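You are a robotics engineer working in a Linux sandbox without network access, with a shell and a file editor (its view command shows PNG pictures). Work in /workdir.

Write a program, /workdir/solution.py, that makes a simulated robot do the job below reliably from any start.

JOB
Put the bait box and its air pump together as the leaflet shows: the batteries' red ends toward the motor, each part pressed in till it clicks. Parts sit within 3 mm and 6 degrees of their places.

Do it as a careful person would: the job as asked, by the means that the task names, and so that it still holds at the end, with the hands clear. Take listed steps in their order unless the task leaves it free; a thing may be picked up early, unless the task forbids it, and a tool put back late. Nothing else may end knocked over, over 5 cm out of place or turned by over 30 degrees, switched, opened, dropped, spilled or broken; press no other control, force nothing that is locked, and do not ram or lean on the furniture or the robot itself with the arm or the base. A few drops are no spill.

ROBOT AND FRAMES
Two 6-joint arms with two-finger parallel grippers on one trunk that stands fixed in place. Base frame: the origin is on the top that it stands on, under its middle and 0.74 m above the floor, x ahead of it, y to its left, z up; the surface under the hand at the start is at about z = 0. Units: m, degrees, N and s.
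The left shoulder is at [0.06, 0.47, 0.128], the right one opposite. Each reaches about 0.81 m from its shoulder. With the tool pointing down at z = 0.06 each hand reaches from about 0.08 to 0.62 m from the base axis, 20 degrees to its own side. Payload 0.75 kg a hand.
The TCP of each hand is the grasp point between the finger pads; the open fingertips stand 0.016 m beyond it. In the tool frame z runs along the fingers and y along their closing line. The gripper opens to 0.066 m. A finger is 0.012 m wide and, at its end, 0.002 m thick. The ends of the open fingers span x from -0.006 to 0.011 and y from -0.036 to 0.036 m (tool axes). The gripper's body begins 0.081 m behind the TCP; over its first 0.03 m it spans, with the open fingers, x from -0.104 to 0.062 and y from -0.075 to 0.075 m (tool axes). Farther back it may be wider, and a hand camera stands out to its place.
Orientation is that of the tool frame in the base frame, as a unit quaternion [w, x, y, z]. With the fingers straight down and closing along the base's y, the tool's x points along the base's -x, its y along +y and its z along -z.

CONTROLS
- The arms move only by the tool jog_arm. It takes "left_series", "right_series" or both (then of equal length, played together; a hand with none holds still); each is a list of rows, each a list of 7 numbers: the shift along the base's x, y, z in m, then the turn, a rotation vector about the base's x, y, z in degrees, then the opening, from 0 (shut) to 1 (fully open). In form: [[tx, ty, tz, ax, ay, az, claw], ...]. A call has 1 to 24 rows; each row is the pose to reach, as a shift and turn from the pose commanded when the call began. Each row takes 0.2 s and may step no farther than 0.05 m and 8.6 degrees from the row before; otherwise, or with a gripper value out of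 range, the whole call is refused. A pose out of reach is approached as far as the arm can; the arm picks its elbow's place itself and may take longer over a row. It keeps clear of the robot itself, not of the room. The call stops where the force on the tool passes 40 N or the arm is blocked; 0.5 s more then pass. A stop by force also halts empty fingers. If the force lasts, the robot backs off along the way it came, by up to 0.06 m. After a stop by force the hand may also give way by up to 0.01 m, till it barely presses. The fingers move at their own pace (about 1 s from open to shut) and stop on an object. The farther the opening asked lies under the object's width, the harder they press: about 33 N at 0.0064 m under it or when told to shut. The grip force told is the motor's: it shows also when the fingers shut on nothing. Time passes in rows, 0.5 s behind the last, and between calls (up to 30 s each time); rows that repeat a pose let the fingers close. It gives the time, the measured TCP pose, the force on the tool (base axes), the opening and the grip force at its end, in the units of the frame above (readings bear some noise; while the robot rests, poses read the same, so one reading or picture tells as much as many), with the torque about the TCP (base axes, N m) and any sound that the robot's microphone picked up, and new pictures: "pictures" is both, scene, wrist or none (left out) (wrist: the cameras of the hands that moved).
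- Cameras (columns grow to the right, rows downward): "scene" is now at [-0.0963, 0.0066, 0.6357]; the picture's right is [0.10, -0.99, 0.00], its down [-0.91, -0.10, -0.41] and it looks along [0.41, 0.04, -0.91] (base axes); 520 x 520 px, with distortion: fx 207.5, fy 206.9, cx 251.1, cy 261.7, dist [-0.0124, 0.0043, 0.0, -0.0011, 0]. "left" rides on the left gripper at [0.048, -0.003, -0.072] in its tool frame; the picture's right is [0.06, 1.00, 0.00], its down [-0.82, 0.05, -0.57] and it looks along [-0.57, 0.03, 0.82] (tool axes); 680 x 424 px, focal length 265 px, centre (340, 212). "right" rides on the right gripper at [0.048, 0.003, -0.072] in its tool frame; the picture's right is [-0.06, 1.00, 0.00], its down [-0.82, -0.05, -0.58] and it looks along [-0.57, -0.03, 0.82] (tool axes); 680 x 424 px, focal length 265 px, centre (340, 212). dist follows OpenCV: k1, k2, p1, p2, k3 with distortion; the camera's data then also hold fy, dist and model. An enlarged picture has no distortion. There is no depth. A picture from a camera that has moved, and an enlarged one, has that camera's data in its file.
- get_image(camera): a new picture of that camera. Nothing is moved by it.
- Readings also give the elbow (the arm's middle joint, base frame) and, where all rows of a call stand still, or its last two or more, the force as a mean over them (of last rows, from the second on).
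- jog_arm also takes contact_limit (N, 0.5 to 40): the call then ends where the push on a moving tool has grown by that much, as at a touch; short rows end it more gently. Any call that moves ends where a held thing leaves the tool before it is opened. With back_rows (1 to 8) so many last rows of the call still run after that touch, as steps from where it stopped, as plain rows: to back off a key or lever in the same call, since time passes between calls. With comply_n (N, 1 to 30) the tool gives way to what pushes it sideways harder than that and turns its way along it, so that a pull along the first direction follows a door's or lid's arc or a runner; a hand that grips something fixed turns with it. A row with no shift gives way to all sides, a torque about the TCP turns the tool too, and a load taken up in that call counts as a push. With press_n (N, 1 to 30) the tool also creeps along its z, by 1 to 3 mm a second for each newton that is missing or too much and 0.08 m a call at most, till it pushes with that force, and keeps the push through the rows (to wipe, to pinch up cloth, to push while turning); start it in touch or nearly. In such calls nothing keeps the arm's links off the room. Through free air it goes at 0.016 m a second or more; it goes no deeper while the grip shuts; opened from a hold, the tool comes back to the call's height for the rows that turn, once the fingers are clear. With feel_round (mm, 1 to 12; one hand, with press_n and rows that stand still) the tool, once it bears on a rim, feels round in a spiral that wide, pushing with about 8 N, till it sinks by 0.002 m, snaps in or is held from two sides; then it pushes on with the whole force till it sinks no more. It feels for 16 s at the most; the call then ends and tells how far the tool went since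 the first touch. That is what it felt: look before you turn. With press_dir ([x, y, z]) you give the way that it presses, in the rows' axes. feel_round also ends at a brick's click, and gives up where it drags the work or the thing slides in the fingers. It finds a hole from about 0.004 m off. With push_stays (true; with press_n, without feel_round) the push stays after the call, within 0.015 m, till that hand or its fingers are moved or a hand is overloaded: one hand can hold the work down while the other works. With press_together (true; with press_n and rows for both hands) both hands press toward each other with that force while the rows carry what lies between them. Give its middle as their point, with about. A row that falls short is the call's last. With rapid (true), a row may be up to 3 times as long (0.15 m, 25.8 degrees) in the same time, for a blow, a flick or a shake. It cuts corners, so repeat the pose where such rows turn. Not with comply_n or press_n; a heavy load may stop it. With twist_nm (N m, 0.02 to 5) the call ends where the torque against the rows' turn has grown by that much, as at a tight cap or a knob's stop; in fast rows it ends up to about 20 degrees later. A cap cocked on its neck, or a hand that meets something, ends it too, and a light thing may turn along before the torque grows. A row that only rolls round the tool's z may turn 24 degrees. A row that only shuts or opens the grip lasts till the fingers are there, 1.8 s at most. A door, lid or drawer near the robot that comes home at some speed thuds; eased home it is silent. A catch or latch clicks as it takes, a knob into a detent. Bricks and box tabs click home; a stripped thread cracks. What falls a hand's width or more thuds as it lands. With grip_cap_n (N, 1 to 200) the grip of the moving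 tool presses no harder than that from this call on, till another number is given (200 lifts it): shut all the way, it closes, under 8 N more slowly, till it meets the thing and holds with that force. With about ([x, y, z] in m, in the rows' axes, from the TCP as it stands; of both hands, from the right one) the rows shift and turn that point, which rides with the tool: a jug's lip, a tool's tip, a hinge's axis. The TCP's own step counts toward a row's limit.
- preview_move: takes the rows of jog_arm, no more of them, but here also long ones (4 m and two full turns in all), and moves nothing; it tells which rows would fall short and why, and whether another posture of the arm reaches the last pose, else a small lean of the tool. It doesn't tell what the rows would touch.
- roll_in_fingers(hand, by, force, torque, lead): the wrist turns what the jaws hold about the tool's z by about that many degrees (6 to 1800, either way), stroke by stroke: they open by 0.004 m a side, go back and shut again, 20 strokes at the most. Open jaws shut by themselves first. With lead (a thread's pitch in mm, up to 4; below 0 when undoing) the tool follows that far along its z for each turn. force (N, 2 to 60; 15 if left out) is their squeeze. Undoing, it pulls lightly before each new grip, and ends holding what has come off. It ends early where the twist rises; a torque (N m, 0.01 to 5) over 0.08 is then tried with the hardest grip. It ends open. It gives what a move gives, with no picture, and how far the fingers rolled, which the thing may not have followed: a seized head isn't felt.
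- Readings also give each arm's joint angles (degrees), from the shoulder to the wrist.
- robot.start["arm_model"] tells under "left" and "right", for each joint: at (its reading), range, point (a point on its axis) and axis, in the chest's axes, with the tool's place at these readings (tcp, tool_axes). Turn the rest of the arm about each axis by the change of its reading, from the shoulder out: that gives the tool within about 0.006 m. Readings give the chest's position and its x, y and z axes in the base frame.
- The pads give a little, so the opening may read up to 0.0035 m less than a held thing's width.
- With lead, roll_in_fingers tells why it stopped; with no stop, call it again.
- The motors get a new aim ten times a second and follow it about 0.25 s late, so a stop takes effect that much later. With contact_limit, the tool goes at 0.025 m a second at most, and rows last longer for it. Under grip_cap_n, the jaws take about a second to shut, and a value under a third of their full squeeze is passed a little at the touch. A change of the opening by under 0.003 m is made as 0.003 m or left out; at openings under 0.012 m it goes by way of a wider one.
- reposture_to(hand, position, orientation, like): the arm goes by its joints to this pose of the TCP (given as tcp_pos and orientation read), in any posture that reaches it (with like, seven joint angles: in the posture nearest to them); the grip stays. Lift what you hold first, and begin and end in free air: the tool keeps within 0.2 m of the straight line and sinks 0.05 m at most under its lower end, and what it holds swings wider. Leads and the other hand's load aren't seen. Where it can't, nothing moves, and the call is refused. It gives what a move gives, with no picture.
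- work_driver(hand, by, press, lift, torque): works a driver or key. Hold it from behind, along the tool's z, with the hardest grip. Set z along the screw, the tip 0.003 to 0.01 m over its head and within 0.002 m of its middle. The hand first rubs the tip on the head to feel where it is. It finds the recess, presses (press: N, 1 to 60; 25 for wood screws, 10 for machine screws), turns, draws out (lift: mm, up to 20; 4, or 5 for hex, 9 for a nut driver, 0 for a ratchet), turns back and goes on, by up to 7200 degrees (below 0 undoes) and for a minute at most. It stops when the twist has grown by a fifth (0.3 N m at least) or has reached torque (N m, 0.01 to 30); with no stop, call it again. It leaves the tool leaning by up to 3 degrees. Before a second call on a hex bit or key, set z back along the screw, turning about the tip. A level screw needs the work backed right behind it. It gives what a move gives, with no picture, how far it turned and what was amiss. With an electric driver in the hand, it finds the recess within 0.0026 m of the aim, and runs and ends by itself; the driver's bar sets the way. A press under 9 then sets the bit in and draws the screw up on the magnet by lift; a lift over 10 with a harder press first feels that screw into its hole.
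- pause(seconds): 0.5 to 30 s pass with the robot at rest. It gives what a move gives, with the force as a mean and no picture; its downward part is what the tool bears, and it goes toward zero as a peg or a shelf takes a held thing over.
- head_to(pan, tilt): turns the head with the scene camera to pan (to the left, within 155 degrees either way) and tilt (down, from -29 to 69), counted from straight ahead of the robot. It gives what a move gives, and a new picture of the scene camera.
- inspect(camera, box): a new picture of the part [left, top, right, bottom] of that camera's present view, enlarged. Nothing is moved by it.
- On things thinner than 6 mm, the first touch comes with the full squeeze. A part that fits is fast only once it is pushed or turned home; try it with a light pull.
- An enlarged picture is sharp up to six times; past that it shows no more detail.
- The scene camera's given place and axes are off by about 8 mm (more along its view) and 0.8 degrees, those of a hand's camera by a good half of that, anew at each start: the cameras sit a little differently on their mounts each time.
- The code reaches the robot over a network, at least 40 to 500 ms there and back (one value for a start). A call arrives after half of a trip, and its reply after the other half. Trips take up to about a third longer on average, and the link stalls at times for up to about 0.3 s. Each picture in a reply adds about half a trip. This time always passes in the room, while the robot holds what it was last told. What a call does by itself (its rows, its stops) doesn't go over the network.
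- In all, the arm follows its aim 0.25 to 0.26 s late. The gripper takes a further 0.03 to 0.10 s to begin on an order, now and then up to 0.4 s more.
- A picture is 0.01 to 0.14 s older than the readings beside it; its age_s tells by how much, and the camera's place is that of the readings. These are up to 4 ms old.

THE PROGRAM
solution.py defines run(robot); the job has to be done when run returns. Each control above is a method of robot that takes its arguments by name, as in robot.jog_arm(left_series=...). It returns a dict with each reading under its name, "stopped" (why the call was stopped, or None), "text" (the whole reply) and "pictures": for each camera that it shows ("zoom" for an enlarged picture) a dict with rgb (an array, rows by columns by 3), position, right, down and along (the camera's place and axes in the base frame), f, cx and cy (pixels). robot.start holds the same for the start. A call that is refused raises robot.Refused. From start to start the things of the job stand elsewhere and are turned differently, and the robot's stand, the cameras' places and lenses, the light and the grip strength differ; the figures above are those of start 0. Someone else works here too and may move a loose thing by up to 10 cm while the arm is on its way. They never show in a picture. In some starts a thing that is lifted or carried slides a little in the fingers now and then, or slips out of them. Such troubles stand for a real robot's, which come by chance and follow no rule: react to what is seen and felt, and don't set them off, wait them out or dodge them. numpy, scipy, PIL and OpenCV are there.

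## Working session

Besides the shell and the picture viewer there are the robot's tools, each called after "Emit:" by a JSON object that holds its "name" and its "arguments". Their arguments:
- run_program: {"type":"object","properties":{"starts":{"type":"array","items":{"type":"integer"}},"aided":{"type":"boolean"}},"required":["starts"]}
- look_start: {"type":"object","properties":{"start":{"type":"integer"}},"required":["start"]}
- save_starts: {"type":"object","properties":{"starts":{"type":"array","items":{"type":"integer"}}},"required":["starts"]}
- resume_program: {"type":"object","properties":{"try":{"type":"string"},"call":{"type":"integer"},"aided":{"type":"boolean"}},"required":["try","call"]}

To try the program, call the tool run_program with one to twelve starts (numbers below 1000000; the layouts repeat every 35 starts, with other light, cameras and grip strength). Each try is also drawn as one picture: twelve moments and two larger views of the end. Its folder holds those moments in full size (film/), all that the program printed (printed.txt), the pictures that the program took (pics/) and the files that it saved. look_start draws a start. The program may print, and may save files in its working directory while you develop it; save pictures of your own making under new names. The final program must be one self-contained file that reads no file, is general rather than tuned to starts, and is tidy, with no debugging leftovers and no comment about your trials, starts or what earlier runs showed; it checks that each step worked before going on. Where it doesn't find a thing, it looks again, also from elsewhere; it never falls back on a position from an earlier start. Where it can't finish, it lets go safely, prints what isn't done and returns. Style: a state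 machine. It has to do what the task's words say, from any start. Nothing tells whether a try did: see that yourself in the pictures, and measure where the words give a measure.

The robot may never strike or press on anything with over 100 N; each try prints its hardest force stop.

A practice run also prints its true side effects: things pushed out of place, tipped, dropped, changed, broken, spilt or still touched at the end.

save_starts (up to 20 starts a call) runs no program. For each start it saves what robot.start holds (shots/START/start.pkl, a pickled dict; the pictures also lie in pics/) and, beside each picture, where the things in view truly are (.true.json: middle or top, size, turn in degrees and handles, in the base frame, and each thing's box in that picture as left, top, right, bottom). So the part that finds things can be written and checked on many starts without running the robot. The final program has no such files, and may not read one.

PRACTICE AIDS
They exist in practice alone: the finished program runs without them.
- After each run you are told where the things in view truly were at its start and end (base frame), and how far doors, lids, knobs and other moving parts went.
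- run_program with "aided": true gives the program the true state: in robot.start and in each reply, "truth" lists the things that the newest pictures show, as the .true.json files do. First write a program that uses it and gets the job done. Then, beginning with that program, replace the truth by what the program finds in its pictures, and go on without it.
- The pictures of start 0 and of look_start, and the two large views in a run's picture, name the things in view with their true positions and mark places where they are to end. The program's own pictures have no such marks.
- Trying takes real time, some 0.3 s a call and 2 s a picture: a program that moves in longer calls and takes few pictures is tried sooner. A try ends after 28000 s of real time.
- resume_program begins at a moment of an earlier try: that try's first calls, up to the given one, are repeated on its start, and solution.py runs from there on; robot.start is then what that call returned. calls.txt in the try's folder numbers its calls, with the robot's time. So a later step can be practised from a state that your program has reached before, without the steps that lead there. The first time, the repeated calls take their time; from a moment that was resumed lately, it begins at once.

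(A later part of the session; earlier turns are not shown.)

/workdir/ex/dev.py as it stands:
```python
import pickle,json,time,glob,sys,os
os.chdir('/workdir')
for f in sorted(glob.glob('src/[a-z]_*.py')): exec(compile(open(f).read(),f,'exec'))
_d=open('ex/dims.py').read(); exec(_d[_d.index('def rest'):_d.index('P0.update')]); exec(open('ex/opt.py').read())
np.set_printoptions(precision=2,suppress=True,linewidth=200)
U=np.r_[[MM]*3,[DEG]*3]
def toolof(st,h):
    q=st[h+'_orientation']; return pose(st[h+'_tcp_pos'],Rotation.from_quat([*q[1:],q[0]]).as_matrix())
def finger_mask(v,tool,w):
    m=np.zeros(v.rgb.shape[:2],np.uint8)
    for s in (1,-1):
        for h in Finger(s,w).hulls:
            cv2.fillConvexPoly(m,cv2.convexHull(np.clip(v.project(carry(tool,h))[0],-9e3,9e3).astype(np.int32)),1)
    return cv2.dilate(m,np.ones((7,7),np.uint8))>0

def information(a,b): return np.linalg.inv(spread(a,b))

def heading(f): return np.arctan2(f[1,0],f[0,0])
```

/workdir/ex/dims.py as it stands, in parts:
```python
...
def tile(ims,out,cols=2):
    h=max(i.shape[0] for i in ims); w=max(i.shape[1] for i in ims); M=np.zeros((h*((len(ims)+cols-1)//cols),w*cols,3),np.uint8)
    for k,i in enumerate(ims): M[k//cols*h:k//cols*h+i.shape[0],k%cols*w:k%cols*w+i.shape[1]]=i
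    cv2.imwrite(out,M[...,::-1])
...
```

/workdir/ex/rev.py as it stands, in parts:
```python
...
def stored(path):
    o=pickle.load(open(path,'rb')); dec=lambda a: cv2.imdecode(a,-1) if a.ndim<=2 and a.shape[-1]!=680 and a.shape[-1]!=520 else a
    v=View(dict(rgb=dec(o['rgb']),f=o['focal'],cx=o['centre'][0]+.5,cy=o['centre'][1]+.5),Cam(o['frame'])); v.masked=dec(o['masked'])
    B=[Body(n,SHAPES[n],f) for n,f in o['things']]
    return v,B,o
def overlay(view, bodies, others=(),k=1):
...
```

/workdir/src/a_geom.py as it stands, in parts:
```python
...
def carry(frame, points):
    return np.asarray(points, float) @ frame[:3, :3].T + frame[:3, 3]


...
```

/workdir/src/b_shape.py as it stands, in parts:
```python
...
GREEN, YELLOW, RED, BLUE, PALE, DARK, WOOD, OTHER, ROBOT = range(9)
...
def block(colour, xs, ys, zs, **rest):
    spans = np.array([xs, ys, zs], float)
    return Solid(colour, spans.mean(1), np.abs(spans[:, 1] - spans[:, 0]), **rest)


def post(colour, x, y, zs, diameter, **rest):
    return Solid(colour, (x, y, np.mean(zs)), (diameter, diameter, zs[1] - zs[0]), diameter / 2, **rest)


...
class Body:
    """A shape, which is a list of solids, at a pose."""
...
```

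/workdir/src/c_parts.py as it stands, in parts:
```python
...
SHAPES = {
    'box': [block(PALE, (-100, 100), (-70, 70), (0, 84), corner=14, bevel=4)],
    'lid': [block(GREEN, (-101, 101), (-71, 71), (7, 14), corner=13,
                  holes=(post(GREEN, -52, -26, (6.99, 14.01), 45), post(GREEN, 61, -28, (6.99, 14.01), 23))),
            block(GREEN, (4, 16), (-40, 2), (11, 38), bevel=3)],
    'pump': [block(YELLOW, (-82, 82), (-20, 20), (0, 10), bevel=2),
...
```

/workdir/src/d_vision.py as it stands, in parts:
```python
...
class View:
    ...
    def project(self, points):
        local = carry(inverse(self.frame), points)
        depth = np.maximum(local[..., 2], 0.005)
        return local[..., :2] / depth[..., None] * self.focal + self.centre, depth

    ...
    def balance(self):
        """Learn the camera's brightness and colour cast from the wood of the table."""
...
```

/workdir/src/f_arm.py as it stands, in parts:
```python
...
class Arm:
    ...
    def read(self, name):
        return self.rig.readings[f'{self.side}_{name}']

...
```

View /workdir/runs/016_start1/film.png

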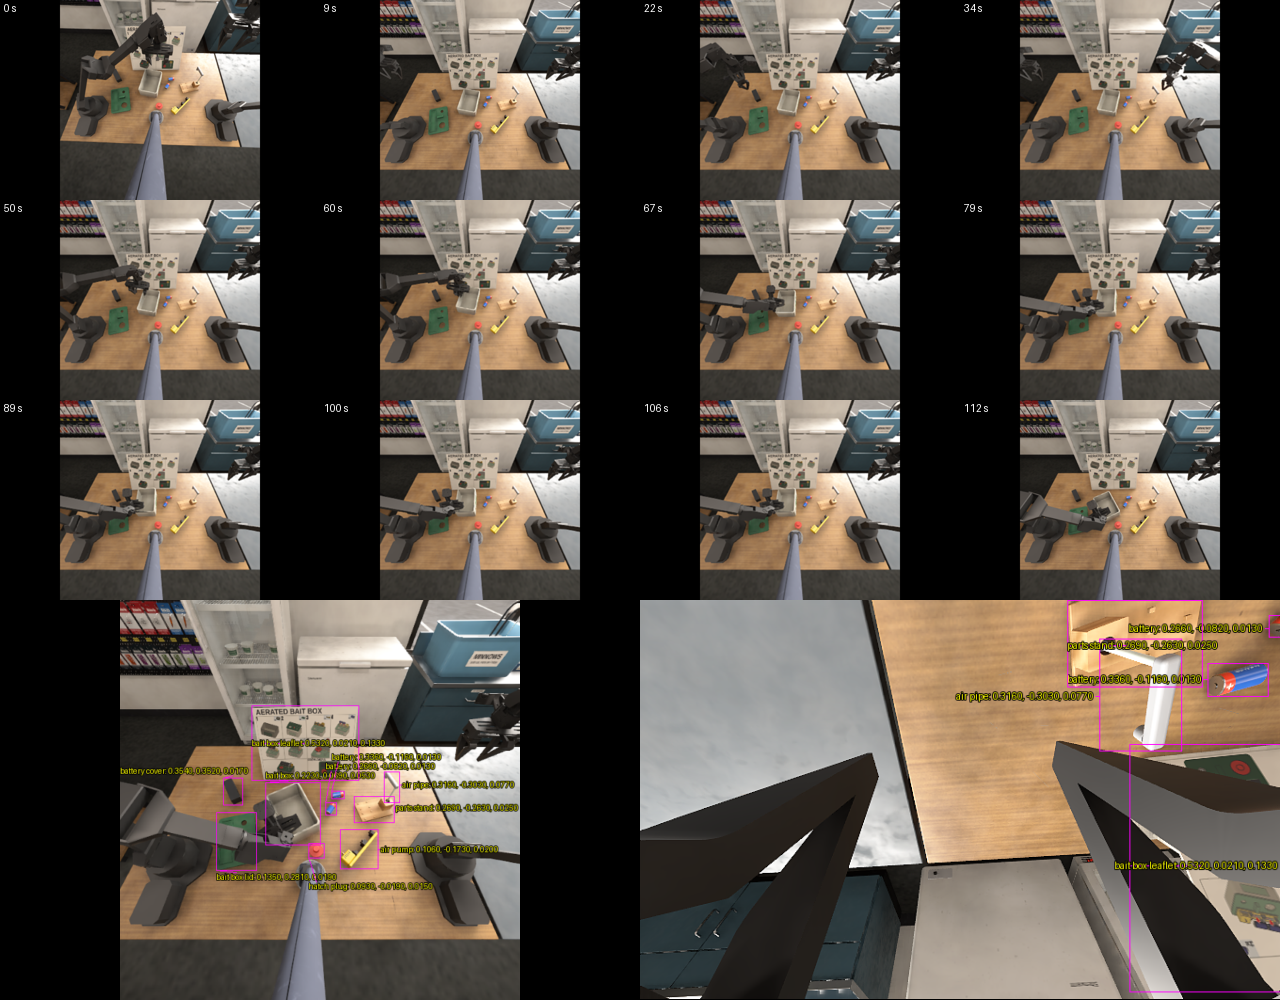

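```bash
cd /workdir && sed -n '34,62p' runs/016_start1/log.txt | cut -c1-260; cat ex/rev.py
```

```text
  TRUTH bait box [268  50  43] y169 t0; bait box lid [135 281  19] y13 t0; air pump [ 106 -173   20] y136 t90; battery [266 -82  13] y-34 t0; battery [ 336 -116   13] y-77 t0; battery cover [354 352  17] y32 t0; air pipe [ 316 -303   77] y-75 t3; hatch plug [ 
== CHOOSE   call 21 t 42 dodge 
== TAKE box left call 21 t 42 dodge 
  hold 15 from [272  56   1]/[  0   0 169] to [300  75   0]/[  0   0 180] table
  look 20 left: box 0.87/212 d1.3,0.2 x1; cove 1.00/268 d1.3,0.2 x0; batt 0.95/80 d1.5,0.2 x2; lid 1.00/44 d0.6,0.0 x0
  look 21 left: box 0.95/147 d1.4,0.2 x2; cove 1.00/188 d0.7,0.1 x0
  settle 1 [-0.7 -1.  13.4  0.2 -0.2 -0. ] -> [-0.1  0.  -1.  -0.3 -0.   0.1]
  settle 4 [-0.1  0.  19.  -0.3 -0.   0.1] -> [-0.2  0.8  0.8 -0.  -0.1 -0. ]
  look 22 left: cove 1.00/204 d0.7,0.1 x0
  refit box False [0. 0. 0. 0. 0. 0.]
  look 23 left: 
  TROUBLE the box is not seen in the hand
== RECOVER box left call 36 t 60 dodge 
== CARRY box left call 37 t 62 dodge 
  look 24 left: lid 1.00/96 d0.8,0.1 x0; cove 1.00/384 d0.9,0.0 x0
  refit box True [-3.9  4.1 -3.2  4.4 36.7 -0.5]
  look 25 left: box 0.86/100 d4.8,7.3 x2
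  look 26 scene: NO-box 0.53/280 d10.1,11.4 x15
  misfit [ 1.5 -3.2 59.5] [ -4.4 -36.2  -0.2] in hand [ 46.2  -2.4 -12.6   4.5  36.8   0.1] w 0.0076
== SET_DOWN box left call 41 t 63 dodge 
  TROUBLE the left hand met something
== RECOVER box left call 44 t 68 dodge 
== CARRY box left call 45 t 70 dodge 
  look 27 left: NO-box 0.00/0 d0.0,0.0 x0; cove 1.00/336 d1.8,0.1 x0
  refit box True [-1.   5.3 -0.3  3.3 14.  -0.6]
  look 28 left: box 0.96/167 d0.7,1.0 x0
  look 29 scene: NO-box 0.45/196 d5.9,3.3 x45
  misfit [ 0.1 -4.8 59.1] [ -3.4 -14.   -0.5] in hand [ 60.    0.1 -28.2   7.6  50.7   1.2] w 0.0076
== SET_DOWN box left call 49 t 70 dodge 
# helpers to replay stored looks
exec(open('/workdir/ex/dev.py').read())
def unpack(r): r=dict(r); r['pictures']={k:{**p,'rgb':cv2.imdecode(p['rgb'],-1)} for k,p in r['pictures'].items()}; return r
class Cam:
    colour_cast=0
    def __init__(s,f): s.frame=f
def stored(path):
    o=pickle.load(open(path,'rb')); dec=lambda a: cv2.imdecode(a,-1) if a.ndim<=2 and a.shape[-1]!=680 and a.shape[-1]!=520 else a
    v=View(dict(rgb=dec(o['rgb']),f=o['focal'],cx=o['centre'][0]+.5,cy=o['centre'][1]+.5),Cam(o['frame'])); v.masked=dec(o['masked'])
    B=[Body(n,SHAPES[n],f) for n,f in o['things']]
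    return v,B,o
def overlay(view, bodies, others=(),k=1):
    im = cv2.resize(view.rgb,None,fx=k,fy=k,interpolation=cv2.INTER_CUBIC)
    for b in bodies:
        e = visible_edges(view, [b], [o for o in [*bodies, *others] if o is not b])
        if len(e.points) == 0: continue
        pix, out, sc = e.projected(); off, s = e.candidates(5)
        ok = ((np.abs(off) < 2.2 * np.hypot(.5, .2 * MM * sc)[:, None]) & (s > .15)).any(1)
        for p, g in zip(pix, ok): cv2.circle(im, tuple(np.rint(((p+.5)*k-.5) * 8).astype(int)), 10, (0, 255, 255) if g else (255, 0, 255), -1, cv2.LINE_AA, 3)
    return im
```

```bash
cd /workdir && cat > ex/tile.py <<'E'
import sys, cv2, numpy as np
# usage: tile.py out cols width files...
out, cols, w = sys.argv[1], int(sys.argv[2]), int(sys.argv[3])
ims=[]
for f in sys.argv[4:]:
    im=cv2.imread(f); 
    if im is None: continue
    h=int(w*424/680); s=min(w/im.shape[1],h/im.shape[0]) if im.shape[0]==im.shape[1] and False else w/im.shape[1]
    im=cv2.resize(im,None,fx=s,fy=s,interpolation=cv2.INTER_AREA)
    cv2.putText(im,f.split('/')[-1][:-4],(4,14),0,.5,(255,255,255),1); ims.append(im)
rows=[]
for k in range(0,len(ims),cols):
    r=ims[k:k+cols]; H=max(i.shape[0] for i in r)
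    r=[cv2.copyMakeBorder(i,0,H-i.shape[0],0,w-i.shape[1],0) for i in r]+[np.zeros((H,w,3),np.uint8)]*(cols-len(r))
    rows.append(np.hstack(r))
cv2.imwrite(out,np.vstack(rows))
E
R=runs/016_start1; python3 ex/tile.py v/a.png 3 450 $R/o021.jpg $R/o022.jpg $R/o024.jpg $R/o025.jpg $R/o028.jpg $R/o026.jpg
```

```text
(no output)
```

View /workdir/v/a.png

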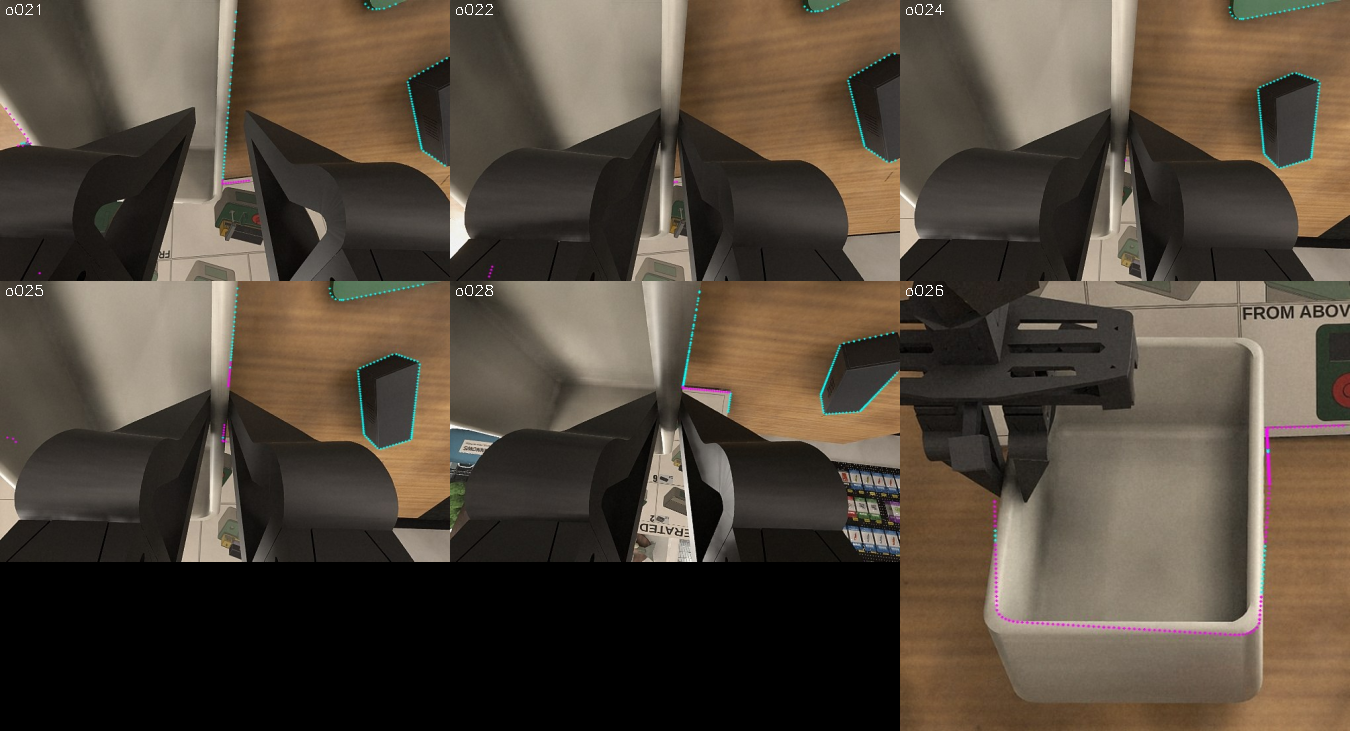

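```bash
cd /workdir && L=runs/016_start4/log.txt; n=$(grep -n "== TAKE.*pipe" $L | head -1 | cut -d: -f1); tail -n +$n $L | grep -v "^  look" | cut -c1-150 | awk '/^    push/{p=$0; c++; next} {if(c){print p " (" c ")"; c=0} print}' | head -75
```

```text
== TAKE pipe right call 470 t 643 dodge 
  hold 1 from [ 408 -296    8]/[ -2   2 -92] to [154 -39  24]/[   0   -1 -104] seat
  settle 1 [ 2.5 -0.1 14.8 -0.6  0.4  0. ] -> [-0.8  0.3 -1.5  0.1 -0.  -0.1]
  settle 2 [ 0.1  0.4 18.5  0.1 -0.  -0.1] -> [-0.  -0.3 -0.9  0.1 -0.3 -0.1]
== CARRY pipe right call 484 t 666 dodge 
  misfit [ -1.   -0.5 102.4] [-0.2  0.   0.5] in hand [-0.1 -0.  -0.6  2.1 -0.3  0.2] w 0.0128
== INSERT pipe right call 488 t 671 dodge [0. 0. 0.]
  settle 2 [-1.4  1.4 19.3  0.   0.2  0.5] -> [-0.8  0.1  0.6  0.3 -0.  -0.1]
  misfit [ 0.7  0.3 83.5] [-0.1  0.2 -0.1] in hand [-0.1 -0.1 -0.6  2.1 -0.3  0.2] w 0.0128
  settle 3 [-0.8 -0.6  8.5  0.2 -0.  -0.1] -> [ 0.2  0.4 -0.7 -0.1  0.2 -0.2]
    push None [ 5.2 -1.1  7.   0.3 -0.1 -0.6] [-0.1, -2.9, 1.6] 0.0128 (8)
  misfit [-0.5  6.5 65.6] [-1.1  0.4 -0.4] in hand [-0.1 -0.1 -1.1  3.3 -0.3  0. ] w 0.0128
== INSERT pipe right call 505 t 692 dodge [1.6 0.  0. ]
  settle 1 [ 5.7  0.3 -5.6  0.4  0.9 -0.4] -> [-0.1  0.8 -1.9 -0.1  0.4  0.2]
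  misfit [ 1.2  2.1 80.7] [-3.1 -0.8  0.1] in hand [-0.1 -1.5 -0.3  6.   0.3  0.1] w 0.0128
  settle 7 [1.2 0.1 5.5 0.  3.2 0.1] -> [-0.7 -0.  -0.3  0.2  0.1  0.1]
    push None [-0.4 -1.8 10.5 -0.1  0.1 -0.1] [1.9, 3.6, -2.4] 0.0128 (7)
  misfit [ 3.2  0.9 68.5] [ 0.2 -0.1 -0.2] in hand [-0.  -1.5 -0.3  5.7  0.2  0.2] w 0.0128
== INSERT pipe right call 524 t 713 dodge [-1.6  0.   0. ]
  settle 1 [-1.3 -5.1 -3.1 -0.  -0.1 -0.3] -> [ 0.  -0.1 -0.9 -0.  -0.   0.2]
  misfit [-1.4  0.1 82.2] [ 0.8 -0.2  0.3] in hand [ 0.  -0.6 -0.7  4.9  0.4  0.1] w 0.0128
  settle 3 [-0.9  0.1  7.3 -0.4 -0.8  0.3] -> [-0.2 -0.3 -0.5 -0.  -0.1  0. ]
    push None [-0.2  0.   9.7  0.1  0.1  0.1] [2.3, 5.6, -2.2] 0.0128 (7)
  misfit [-1.5  0.8 67.8] [-0.2  0.2  0.1] in hand [ 0.1 -0.8 -0.8  4.9  0.4  0.1] w 0.0128
== INSERT pipe right call 539 t 729 dodge [0.  1.6 0. ]
  settle 2 [-2.1  1.4 -1.9  0.2  0.4  0.5] -> [ 0.  -0.3  0.5 -0.   0.  -0. ]
  misfit [ 0.2  2.4 83.5] [ 0.  -0.1  0.1] in hand [ 0.1 -0.6 -0.8  4.8  0.4  0.1] w 0.0128
  settle 2 [-0.2 -0.1  8.5 -0.1 -0.   0.1] -> [-0.  -0.2 -0.5  0.2  0.1 -0. ]
    push None [ 0.1 -1.2  9.3  0.  -0.   0.1] [-0.7, -2.0, -2.8] 0.0128 (7)
  misfit [ 1.1  3.2 67.5] [-0.3  0.  -0.1] in hand [ 0.1 -0.7 -1.   5.1  0.4  0. ] w 0.0128
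== INSERT pipe right call 554 t 746 dodge [ 0.  -1.6  0. ]
  settle 1 [ 3.8 -2.1 -4.5  0.1  0.1  0.2] -> [-0.7  0.4  0.6  0.1  0.3 -0.1]
  misfit [-0.2 -1.6 83.8] [-0.1 -0.2 -0. ] in hand [ 0.1 -0.2 -1.1  5.   0.6 -0. ] w 0.0128
  settle 4 [-1.   0.4  8.7 -0.2  0.2 -0. ] -> [ 0.4 -0.2 -1.4 -0.3  0.1 -0.2]
    push None [-0.4 -0.7 -0.7  0.1  0.1  0.1] [3.9, 14.4, 4.4] 0.0128 (9)
  misfit [ 0.7 -0.8 57.3] [-0.3  0.   0.1] in hand [ 0.2 -0.4 -1.2  5.3  0.6  0. ] w 0.0128
  settle 2 [-0.1 -0.7 33.3  0.1  0.3  0.1] -> [-0.2 -0.4 -1.3  0.2 -0.   0.1]
  misfit [ 0.6 -2.2 22.9] [0.4 0.3 0.1] in hand [ 0.1  0.1 -1.5  4.9  0.5 -0. ] w 0.0128
  settle 4 [-1.  -0.3  6.9  0.2 -0.5  0.1] -> [-0.2 -0.2  0.5 -0.3  0.  -0.1]
    push None [ 0.8 -0.3 -2.   0.3 -0.  -0.4] [2.7, 6.4, 3.5] 0.0128 (7)
  misfit [ 0.  -0.5  3.3] [ 0.1  0.3 -0.5] in hand [ 0.1  0.2 -1.8  4.7  0.4  0.1] w 0.0128
    push 21.2 [ 1.4 -0.2 -1.6  0.4 -0.2 -0.4] [1.4, 0.3, 20.5] 0.0128 (10)
  call 598 t794 {} stopped: None {'heard': 'snap'} F [-0.2, -4.8, 19.9] w 0.013
    push None [ 1.6 -0.3 -2.1  0.5  0.  -0.2] [0.6, 1.3, 1.3] 0.013 (2)
  misfit [-0.1  0.3 -1.5] [-0.9  0.5 -0.3] in hand [ 0.1  0.3 -2.2  5.4  0.3  0.1] w 0.013
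== CHECK pipe right call 603 t 801 dodge 
  checked True True [-0.1  0.9 -1.5] [-2.2  0.2 -0.1]
  TRUTH bait box [188   8  43] y75 t0; bait box lid [188   8  97] y-105 t0; air pump [225  -2 120] y-104 t0; battery [237  46 116] y-104 t10; battery 
== CHOOSE pipe right call 605 t 801 dodge 
== TAKE plug left call 605 t 801 dodge 
  hold 15 from [606 275   0]/[0 0 0] to [183  70  84]/[ 0  0 16] seat
  settle 1 [-3.   3.1 15.   0.1  0.3 -0. ] -> [-0.3  0.2 -1.  -0.1 -0.1  0.1]
  settle 2 [-2.8  4.7 18.4 -0.1 -0.1  0.1] -> [-0.5 -0.  -0.4  0.1 -0.1 -0.1]
== CARRY plug left call 618 t 829 dodge 
  misfit [ 1.5 -1.9 72.6] [ 0.1 -2.1 -0. ] in hand [ 0.3 -0.3 -0.   0.1  0.2 -0.1] w 0.0205
== INSERT plug left call 625 t 847 dodge [0. 0. 0.]
  settle 2 [ 2.  -1.3 52.5  0.7 -2.  -0.2] -> [ 0.4 -0.1 -1.6  0.3  0.2 -0.3]
  misfit [ 0.2 -0.  18.5] [ 0.2  0.1 -0. ] in hand [ 0.3 -0.4 -0.   0.2  0.2 -0.1] w 0.0205
  settle 7 [ 0.2  0.1  6.6  0.2  0.2 -0.3] -> [ 0.3  0.9 -1.6  0.3  0.1  0.4]
    push None [-0.1  0.3 -1.4 -0.1 -0.5 -0.2] [0.5, 0.5, 3.9] 0.0205 (6)
  misfit [0.2 0.5 1.6] [-0.4 -0.3 -0. ] in hand [ 0.3 -0.5  0.   0.2  0.1 -0.1] w 0.0205
    push 16.0 [ 0.1  0.2  1.3 -0.2  0.   0. ] [-0.6, -2.1, 17.3] 0.0205 (6)
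  call 650 t876 {} stopped: None {'heard': 'snap'} F [0.6, 0.5, 15.6] w 0.0205
    push None [ 0.2  0.3  0.3 -0.3 -0.2 -0.1] [-0.8, -1.4, 4.1] 0.0205 (2)
  misfit [0.2 0.2 0.4] [-0.4 -0.  -0. ] in hand [ 0.3 -0.5  0.   0.3  0.  -0.1] w 0.0205
== CHECK plug left call 655 t 883 dodge 
  checked True True [0.6 0.1 0.7] [-0.4  0.9 -0. ]
  TRUTH bait box [188   8  43] y75 t0; bait box lid [188   8  97] y-105 t0; air pump [225  -2 120] y-104 t0; battery [237  46 116] y-104 t10; battery 
== CHOOSE plug left call 657 t 883 dodge 
== FINISH plug left call 657 t 883 dodge 
All parts are clicked in.
| box(l1) refit+ set_down | lid(l0) !the left arm stopped in row 5 (left hand): the held thing left the too! recover search | lid(l0) insert press | p
```

```bash
cd /workdir && L=runs/016_start4/log.txt; grep -n -B6 -A14 "left the tool" $L | grep -v "push" | cut -c1-230 | head -70
```

```text
63-== TAKE lid left call 50 t 87 dodge 
64-  hold 0 from [251 306   0]/[  0   0 -97] to [199  20  81]/[  -1    1 -104] seat
65-  look 29 left: box 0.83/136 d0.7,0.7 x2; lid 0.99/533 d0.5,0.1 x0
66-  look 30 left: box 0.76/64 d1.3,0.0 x1; lid 0.99/408 d0.4,0.2 x0
67-  settle 1 [-0.1  0.9 12.4  0.4  0.3  0.1] -> [-0.6 -0.2  0.7  0.  -0.1 -0. ]
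68-  settle 1 [-0.6 -0.2 20.7  0.  -0.1 -0. ] -> [-0.9 -0.3  0.1 -0.  -0.1 -0.1]
69:  call 60 t104 {} stopped: stopped in row 5 (left hand): the held thing left the tool; the commanded pose is now the measured one {'stopped in row 5 (left hand)': 'the held thing left the tool; the commanded pose is now the mea
70:  TROUBLE the left arm stopped in row 5 (left hand): the held thing left the tool; the commanded pose is now the measured one
71-== RECOVER lid left call 60 t 104 dodge 
72-== SEARCH lid left call 63 t 110 dodge 
73-  locate lid False 0.5s
74-  look 31 left: 
75-  look 32 scene: box 0.99/792 d1.3,0.4 x5; pump 0.86/588 d0.5,0.2 x1; cove 1.00/384 d1.0,0.1 x1; plug 0.89/216 d5.5,0.1 x1; batt 0.92/220 d2.4,0.0 x0
76-  look 33 scene: box 1.00/240 d0.3,0.1 x0; cove 1.00/384 d0.8,0.0 x0; plug 0.88/212 d6.1,0.1 x1
77-  look 34 scene: box 0.92/232 d0.5,0.1 x0; pump 0.88/596 d0.4,0.1 x0; batt 0.92/220 d1.9,0.0 x0; batt 0.94/180 d2.3,0.1 x0; pipe 0.98/340 d0.9,0.1 x0
78-  locate lid [249 307   0]/[  0   0 -98] 0.6s
79-  look 35 scene: lid 0.97/871 d2.6,0.0 x0
80-  locate lid [249 307   0]/[  0   0 -98] 3.7s
81-  look 36 scene: 
82-  TRUTH bait box [190  12  43] y75 t0; bait box lid [243 299  19] y-98 t0; air pump [ 218 -190   20] y-35 t90; battery [ 226 -341   13] y131 t0; battery [372 -99  13] y-106 t0; battery cover [464 266  17] y-169 t0; air pipe [ 4
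83-== CHOOSE lid left call 70 t 119 dodge 
84-== TAKE lid left call 70 t 119 dodge 
--
293-== TAKE battery right call 323 t 458 dodge 
294-  hold 3 from [ 234 -336   13]/[  0   0 131] to [246  53 116]/[   0    0 -104] seat
295-  look 82 right: batt 0.95/175 d0.9,0.1 x0
296-  look 83 right: batt 0.93/184 d0.7,0.1 x1
297-  settle 1 [-2.4  1.5 13.  -0.7  0.2  0.1] -> [-0.   0.3 -0.8  0.3  0.   0.1]
298-  settle 1 [-3.4  4.2 18.5  0.3  0.   0.1] -> [-0.   0.4  0.7  0.2 -0.1  0. ]
299:  call 334 t478 {} stopped: stopped in row 5 (right hand): the held thing left the tool; the commanded pose is now the measured one {'stopped in row 5 (right hand)': 'the held thing left the tool; the commanded pose is now the
300:  TROUBLE the right arm stopped in row 5 (right hand): the held thing left the tool; the commanded pose is now the measured one
301-== RECOVER battery right call 334 t 478 dodge 
302-== SEARCH battery right call 337 t 483 dodge 
303-  locate battery [ 234 -336   13]/[  0   0 132] 0.3s
304-  look 84 right: batt 0.96/186 d0.9,0.0 x0
305-  TRUTH bait box [190   9  43] y75 t0; bait box lid [190   9  97] y-104 t0; air pump [227  -1 120] y-104 t0; battery [ 227 -342   13] y132 t11; battery [225  -6 115] y-104 t2; battery cover [464 266  17] y-169 t0; air pipe [ 4
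306-== CHOOSE battery right call 338 t 483 dodge 
307-== TAKE battery right call 338 t 483 dodge 
308-  hold 3 from [ 234 -336   13]/[  0   0 132] to [246  53 116]/[   0    0 -104] seat
309-  look 85 right: batt 0.98/193 d0.4,0.1 x0
310-  look 86 right: batt 0.94/183 d0.3,0.1 x0
311-  settle 1 [-2.2  2.3 13.   0.3  0.1  0.1] -> [-0.6  0.2  0.4 -0.2  0.3  0.4]
312-  settle 2 [-4.   4.1 19.7 -0.2  0.3  0.4] -> [ 0.5 -0.7 -1.1 -0.1 -0.2  0.2]
313-  look 87 right: batt 0.88/99 d0.9,0.4 x0
314-== CARRY battery right call 350 t 497 dodge 
```

```bash
cd /workdir && L=runs/016_start4/log.txt; n=$(grep -n "== TAKE.*pipe" $L | head -1 | cut -d: -f1); tail -n +$n $L | grep "^  look\|misfit" | cut -c1-200 | head -24
```

```text
  look 110 right: pipe 0.89/168 d2.1,0.1 x1
  look 111 right: pipe 1.00/168 d0.5,0.2 x0
  look 112 right: pipe 1.00/99 d1.9,0.8 x0
  look 113 right: lid 0.98/200 d0.6,0.1 x0; pump 0.98/200 d0.4,0.0 x0; cove 1.00/328 d0.6,0.3 x0; plug 1.00/100 d1.2,0.1 x0; pipe 0.88/83 d1.4,0.6 x0
  look 114 scene: box 0.97/323 d2.1,0.1 x0; lid 0.99/698 d0.9,0.0 x0; pump 0.97/325 d0.6,0.1 x1; cove 1.00/337 d0.3,0.2 x0; pipe 0.97/240 d2.3,0.8 x0
  misfit [ -1.   -0.5 102.4] [-0.2  0.   0.5] in hand [-0.1 -0.  -0.6  2.1 -0.3  0.2] w 0.0128
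  look 115 right: lid 1.00/192 d0.8,0.1 x1; pump 1.00/208 d0.2,0.1 x0; cove 1.00/328 d0.4,0.1 x0; plug 0.96/88 d0.3,0.0 x0; pipe 1.00/95 d0.3,0.1 x0
  look 116 scene: box 0.96/316 d2.1,0.0 x0; lid 1.00/703 d0.8,0.0 x0; pump 0.99/326 d0.8,0.1 x1; cove 1.00/346 d0.4,0.1 x0; pipe 0.96/243 d1.0,0.1 x1
  misfit [ 0.7  0.3 83.5] [-0.1  0.2 -0.1] in hand [-0.1 -0.1 -0.6  2.1 -0.3  0.2] w 0.0128
  look 117 right: lid 1.00/168 d0.4,0.0 x0; pump 0.98/200 d0.2,0.1 x0; cove 1.00/328 d0.3,0.1 x0; plug 0.93/104 d0.7,0.0 x0; pipe 1.00/98 d3.4,1.2 x0
  misfit [-0.5  6.5 65.6] [-1.1  0.4 -0.4] in hand [-0.1 -0.1 -1.1  3.3 -0.3  0. ] w 0.0128
  look 118 right: lid 1.00/180 d0.5,0.0 x0; pump 0.98/204 d0.2,0.1 x0; cove 1.00/328 d0.6,0.0 x0; plug 0.88/92 d0.6,0.0 x0; pipe 0.92/86 d0.1,0.1 x0
  look 119 scene: box 0.98/314 d1.4,0.0 x0; lid 1.00/698 d0.7,0.0 x0; pump 0.99/331 d0.7,0.1 x2; cove 1.00/343 d0.4,0.0 x0; pipe 0.96/229 d6.8,2.7 x4
  misfit [ 1.2  2.1 80.7] [-3.1 -0.8  0.1] in hand [-0.1 -1.5 -0.3  6.   0.3  0.1] w 0.0128
  look 120 right: lid 1.00/152 d0.2,0.0 x0; pump 0.94/204 d0.2,0.0 x0; cove 1.00/324 d0.4,0.1 x0; plug 0.93/112 d0.7,0.1 x0; pipe 1.00/97 d0.7,0.2 x0
  misfit [ 3.2  0.9 68.5] [ 0.2 -0.1 -0.2] in hand [-0.  -1.5 -0.3  5.7  0.2  0.2] w 0.0128
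  look 121 right: lid 1.00/156 d0.3,0.0 x0; pump 0.98/196 d0.3,0.0 x0; cove 1.00/328 d0.4,0.0 x0; plug 0.97/120 d0.5,0.0 x0; pipe 1.00/97 d0.5,0.2 x0
  look 122 scene: box 0.96/314 d1.6,0.0 x0; lid 1.00/701 d0.7,0.0 x0; pump 0.99/331 d0.5,0.1 x2; cove 1.00/343 d0.4,0.0 x0; pipe 0.94/216 d0.8,0.7 x0
  misfit [-1.4  0.1 82.2] [ 0.8 -0.2  0.3] in hand [ 0.  -0.6 -0.7  4.9  0.4  0.1] w 0.0128
  look 123 right: lid 1.00/176 d0.2,0.0 x0; pump 0.96/188 d0.2,0.0 x0; cove 1.00/328 d0.4,0.1 x0; plug 0.93/104 d0.7,0.1 x0; pipe 1.00/97 d0.3,0.1 x0
  misfit [-1.5  0.8 67.8] [-0.2  0.2  0.1] in hand [ 0.1 -0.8 -0.8  4.9  0.4  0.1] w 0.0128
  look 124 right: lid 1.00/152 d0.4,0.1 x0; pump 1.00/200 d0.2,0.1 x0; cove 1.00/328 d0.3,0.0 x0; plug 0.97/124 d0.9,0.0 x0; pipe 1.00/97 d0.1,0.0 x0
  look 125 scene: box 0.97/320 d1.6,0.0 x0; lid 1.00/705 d0.6,0.0 x0; pump 0.99/323 d0.6,0.1 x1; cove 0.99/341 d0.2,0.0 x0; pipe 0.95/223 d0.8,0.2 x0
  misfit [ 0.2  2.4 83.5] [ 0.  -0.1  0.1] in hand [ 0.1 -0.6 -0.8  4.8  0.4  0.1] w 0.0128
```

```bash
cd /workdir && R=runs/016_start4; python3 ex/tile.py v/a.png 2 680 $R/o123.jpg $R/o124.jpg $R/o122.jpg $R/o125.jpg
```

```text
(no output)
```

View /workdir/v/a.png

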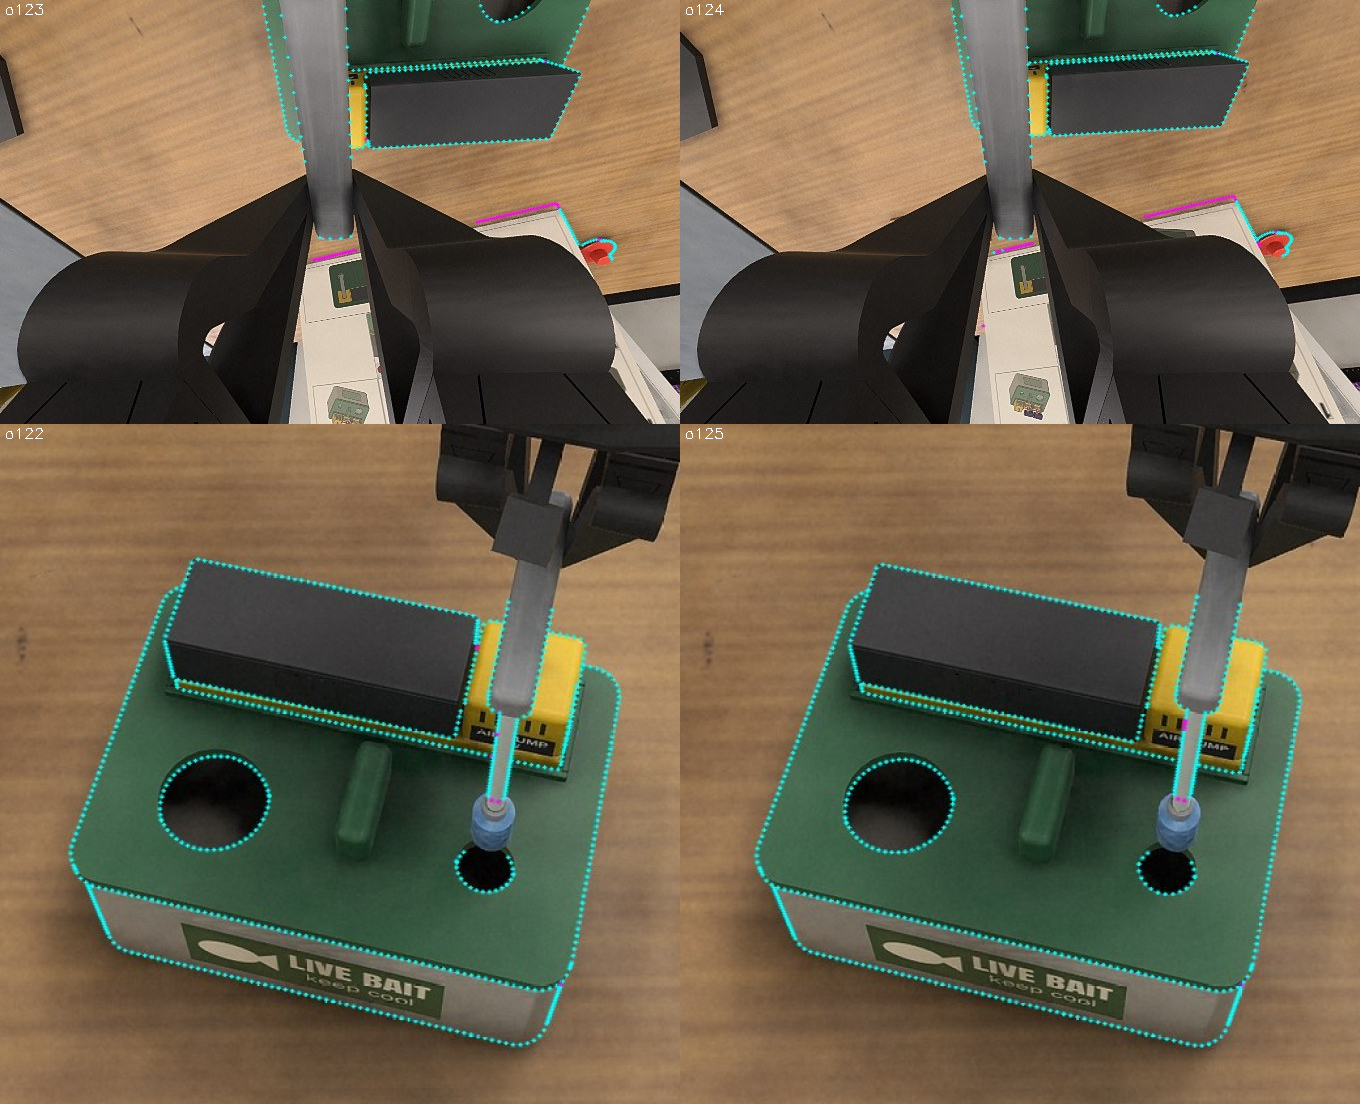

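```bash
cd /workdir && for s in 0 2; do L=runs/016_start$s/log.txt; n=$(grep -n "== TAKE.*pipe" $L | head -1 | cut -d: -f1); tail -n +$n $L | grep "^  look.*pipe\|misfit\|hold\|==" | cut -c1-60 | head -18| tr '\n' '|'; echo; done
cat > ex/t30.py <<'E'
exec(open('/workdir/ex/rev.py').read())
import sys
SHAPES['pipe']=[block(PALE, (-7, 7), (-7, 73), (126, 140), bevel=3), post(PALE, 0, 0, (27, 126), 6), post(PALE, 0, 66, (112, 126), 14), post(BLUE, 0, 0, (0, 25), 16, bevel=2)]
ims=[]
for p in sys.argv[1:]:
    v,B,o=stored(p); v.balance()
    b=[Body('pipe',SHAPES['pipe'],x.frame) for x in B if x.name=='pipe'][0]
    k=6; im=overlay(v,[b],[x for x in B if x.name!='pipe'],k)
    c=(v.project(carry(b.frame,[0,0,.02]))[0]*k).astype(int); im=cv2.copyMakeBorder(im,400,400,400,400,0); c+=400
    ims.append(im[c[1]-300:c[1]+300,c[0]-170:c[0]+170])
cv2.imwrite('v/a.png',np.hstack(ims)[...,::-1])
E
```

```text
== TAKE pipe right call 358 t 421 dodge |  hold 6 from [ 425 -291    9]/[ -2   2 -92] to [252 -22  24|  look 92 right: plug 0.94/132 d3.2,0.4 x3; pipe 0.88/184 d1|  look 93 right: plug 0.69/100 d1.2,0.0 x0; pipe 0.94/188 d0|  look 94 right: plug 0.86/124 d1.6,0.2 x1; pipe 0.93/108 d2|== CARRY pipe right call 372 t 444 dodge |  look 95 right: lid 1.00/216 d0.5,0.1 x0; cove 0.95/156 d1.|  look 96 scene: box 0.88/231 d2.3,0.1 x0; lid 0.99/816 d0.5|  misfit [  2.2   0.3 100.4] [1.5 0.4 0.5] in hand [ 0.   1.|== INSERT pipe right call 378 t 456 dodge [0. 0. 0.]|  look 97 right: lid 1.00/264 d0.3,0.1 x0; cove 1.00/184 d0.|  look 98 scene: box 0.90/238 d2.5,0.1 x0; lid 0.98/818 d0.4|  misfit [ 0.5 -1.4 84. ] [ 0.1 -0.1 -0.1] in hand [-0.   1.|  look 99 right: lid 1.00/268 d0.2,0.0 x0; pump 1.00/68 d0.4|  misfit [ 0.2 -0.4 56.7] [-0.4 -0.5  0.9] in hand [-0.   0.|  look 100 right: lid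 1.00/275 d0.1,0.1 x0; pump 0.95/69 d0.|  look 101 scene: box 0.89/231 d2.4,0.0 x0; lid 1.00/744 d0.|  misfit [-0.3 -0.4 25.1] [ 0.5 -0.3 -0.1] in hand [-0.   1.|
== TAKE pipe right call 379 t 454 dodge |  hold 1 from [ 328 -227    8]/[ -2   2 -92] to [202   8  23|  look 89 right: pipe 0.88/140 d1.7,0.2 x1|  look 90 right: pipe 0.97/152 d0.5,0.1 x0|  look 91 right: pipe 1.00/85 d6.8,2.1 x0|== CARRY pipe right call 394 t 475 dodge |  look 92 right: lid 1.00/152 d1.3,0.1 x0; pump 1.00/184 d0.|  look 93 scene: box 0.95/433 d3.8,0.0 x1; lid 1.00/686 d1.3|  misfit [ -3.5   2.2 101.9] [ 5.1 -2.1  0.6] in hand [ 0.5 |== INSERT pipe right call 398 t 479 dodge [0. 0. 0.]|  look 94 right: lid 1.00/212 d0.8,0.1 x1; pump 1.00/192 d0.|  look 95 scene: box 0.95/441 d3.7,0.0 x1; lid 1.00/666 d1.4|  misfit [-0.3  2.  81.3] [ 0.1 -0.1  0.2] in hand [ 0.5  1.|  look 96 right: lid 1.00/208 d0.2,0.1 x0; pump 0.97/225 d0.|  misfit [-0.3  0.6 50.8] [ 0.6 -0.1  0.3] in hand [ 0.4  0.|  look 97 right: lid 1.00/189 d0.2,0.0 x0; pump 0.99/237 d0.|  look 98 scene: box 0.97/446 d3.2,0.0 x0; lid 0.99/665 d1.3|  misfit [-0.1  1.1 24. ] [-0.5  0.1 -0.1] in hand [ 0.3  0.|
```

```bash
cd /workdir && python3 ex/t30.py runs/016_start0/o096.pkl runs/016_start0/o098.pkl runs/016_start2/o095.pkl runs/016_start4/o125.pkl && echo ok
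```

```text
ok
```

View /workdir/v/a.png

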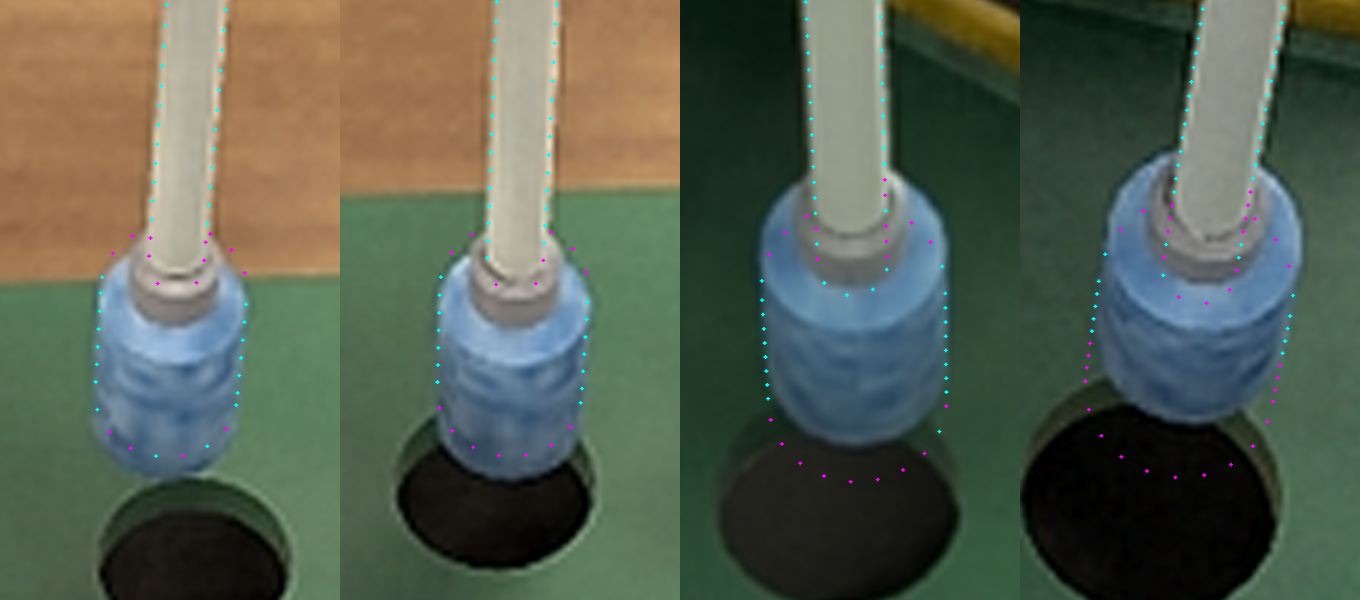

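```bash
cd /workdir && cat ex/sub.py ex/plan_test.py ex/plan_test2.py ex/dev.py
```

```text
def sub(path, *pairs):
    path='/workdir/'+path; s=open(path).read()
    for a,b in pairs:
        if a not in s: print('!!! NOT FOUND in',path,':',a[:90]); continue
        s=s.replace(a,b)
    open(path,'w').write(s)
def cut(path, first, last, new):
    path='/workdir/'+path; s=open(path).read(); a=s.index(first); b=s.index(last,a) if last else len(s)
    open(path,'w').write(s[:a]+new+s[b:])
exec(open('/workdir/ex/dev.py').read())
class Fake:
    def __init__(s,st): s.start=st
def world(s):
    st=pickle.load(open(f'shots/{s}/start.pkl','rb')); T=json.load(open(f'shots/{s}/pics/000_scene.true.json'))['things']
    B=[]
    for t in T:
        if t['name'] in NAMES: B.append(Body(NAMES[t['name']],SHAPES[NAMES[t['name']]],rest(NAMES[t['name']],t)))
        if t['name']=='parts stand': R=turn(t['yaw']*DEG*Z); B.append(Body('stand',SHAPES['stand'],pose(np.array(t['centre'])*[1,1,0]+R@[.05,0,0],R)))
        if 'leaflet' in t['name']: R=turn(t['yaw']*DEG*Z); B.append(Body('leaflet',SHAPES['leaflet'],pose(np.array(t['centre'])*[1,1,0]-R@[0,.096,0],R)))
    return Rig(Fake(st)),B
if __name__=='__main__':
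  for s in range(25):
    rig,B=world(s); box=[b for b in B if b.name=='box'][0]; out=[]; t0=time.time()
    for yaw in (0,180):
        lid=box.frame@seats(0,0,78,(yaw,))[0]; pump=lid@seats(0,38,14)[0]
        G={'lid':[[lid]],'pump':[[pump]],'battery':[[pump@seats(x,0,23)[0]] for x in (-49.6,5.6)],'cover':[[pump@f for f in seats(-22,0,10,(0,180))]],'pipe':[[lid@seats(61,-28,-57)[0]]],'plug':[[lid@f for f in seats(-52,-26,6,range(0,360,30))]]}
        W=list(B); row=[]
        for name in G:
            for b,goals in zip([b for b in B if b.name==name],G[name]):
                W.remove(b); r=best_transfer(rig.arms,name,b.frame,goals,W+FIXTURES); W.append(b.at(goals[0]))
                row.append('%s %s%4.1f'%(name[:3],r.arm.side[0] if r.arm else '-',r.cost))
        out.append(' '.join(row))
    print('%2d'%s,' | '.join(out),'%.1f'%(time.time()-t0))
__name__='x'; exec(open('/workdir/ex/plan_test.py').read())
for s in range(int(sys.argv[1]),25,2):
    rig,B=world(s); box=[b for b in B if b.name=='box'][0]; t0=time.time()
    W=[b for b in B if b is not box]
    tr,seat=best_site(rig.arms,box.frame,[(b.name,b.frame) for b in B if b.name in SEATS],W+FIXTURES); t1=time.time()-t0
    W.append(box.at(tr.goal)); F={'box':tr.goal}; lid=tr.goal@seat
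    row=['%s'%(tr.arm.side[0] if tr.arm else '-'),'(%.2f,%.2f,%4d)'%(*lid[:2,3],heading(lid)/DEG)]
    for name,(par,choices) in SEATS.items():
        for b,ss in zip([b for b in B if b.name==name],choices):
            goals=[lid] if name=='lid' else [F[par]@x for x in ss]
            W.remove(b); src=b.frame; tag=''
            for i in range(4):
                r=next_transfer(rig.arms,name,src,goals,W+FIXTURES); tag+=r.arm.side[0] if r.arm else '-'
                if i==0: c=r.cost
                if not r.arm or any(r.goal is g for g in goals): break
                src=r.goal
            W.append(b.at(goals[0])); F[name]=goals[0]; row.append('%s %-3s%4.1f'%(name[:3],tag,c))
    print('%2d'%s,' '.join(row),'%.1f %.1f'%(t1,time.time()-t0),flush=True)
import pickle,json,time,glob,sys,os
os.chdir('/workdir')
for f in sorted(glob.glob('src/[a-z]_*.py')): exec(compile(open(f).read(),f,'exec'))
_d=open('ex/dims.py').read(); exec(_d[_d.index('def rest'):_d.index('P0.update')]); exec(open('ex/opt.py').read())
np.set_printoptions(precision=2,suppress=True,linewidth=200)
U=np.r_[[MM]*3,[DEG]*3]
def toolof(st,h):
    q=st[h+'_orientation']; return pose(st[h+'_tcp_pos'],Rotation.from_quat([*q[1:],q[0]]).as_matrix())
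def finger_mask(v,tool,w):
    m=np.zeros(v.rgb.shape[:2],np.uint8)
    for s in (1,-1):
        for h in Finger(s,w).hulls:
            cv2.fillConvexPoly(m,cv2.convexHull(np.clip(v.project(carry(tool,h))[0],-9e3,9e3).astype(np.int32)),1)
    return cv2.dilate(m,np.ones((7,7),np.uint8))>0

def information(a,b): return np.linalg.inv(spread(a,b))

def heading(f): return np.arctan2(f[1,0],f[0,0])
```

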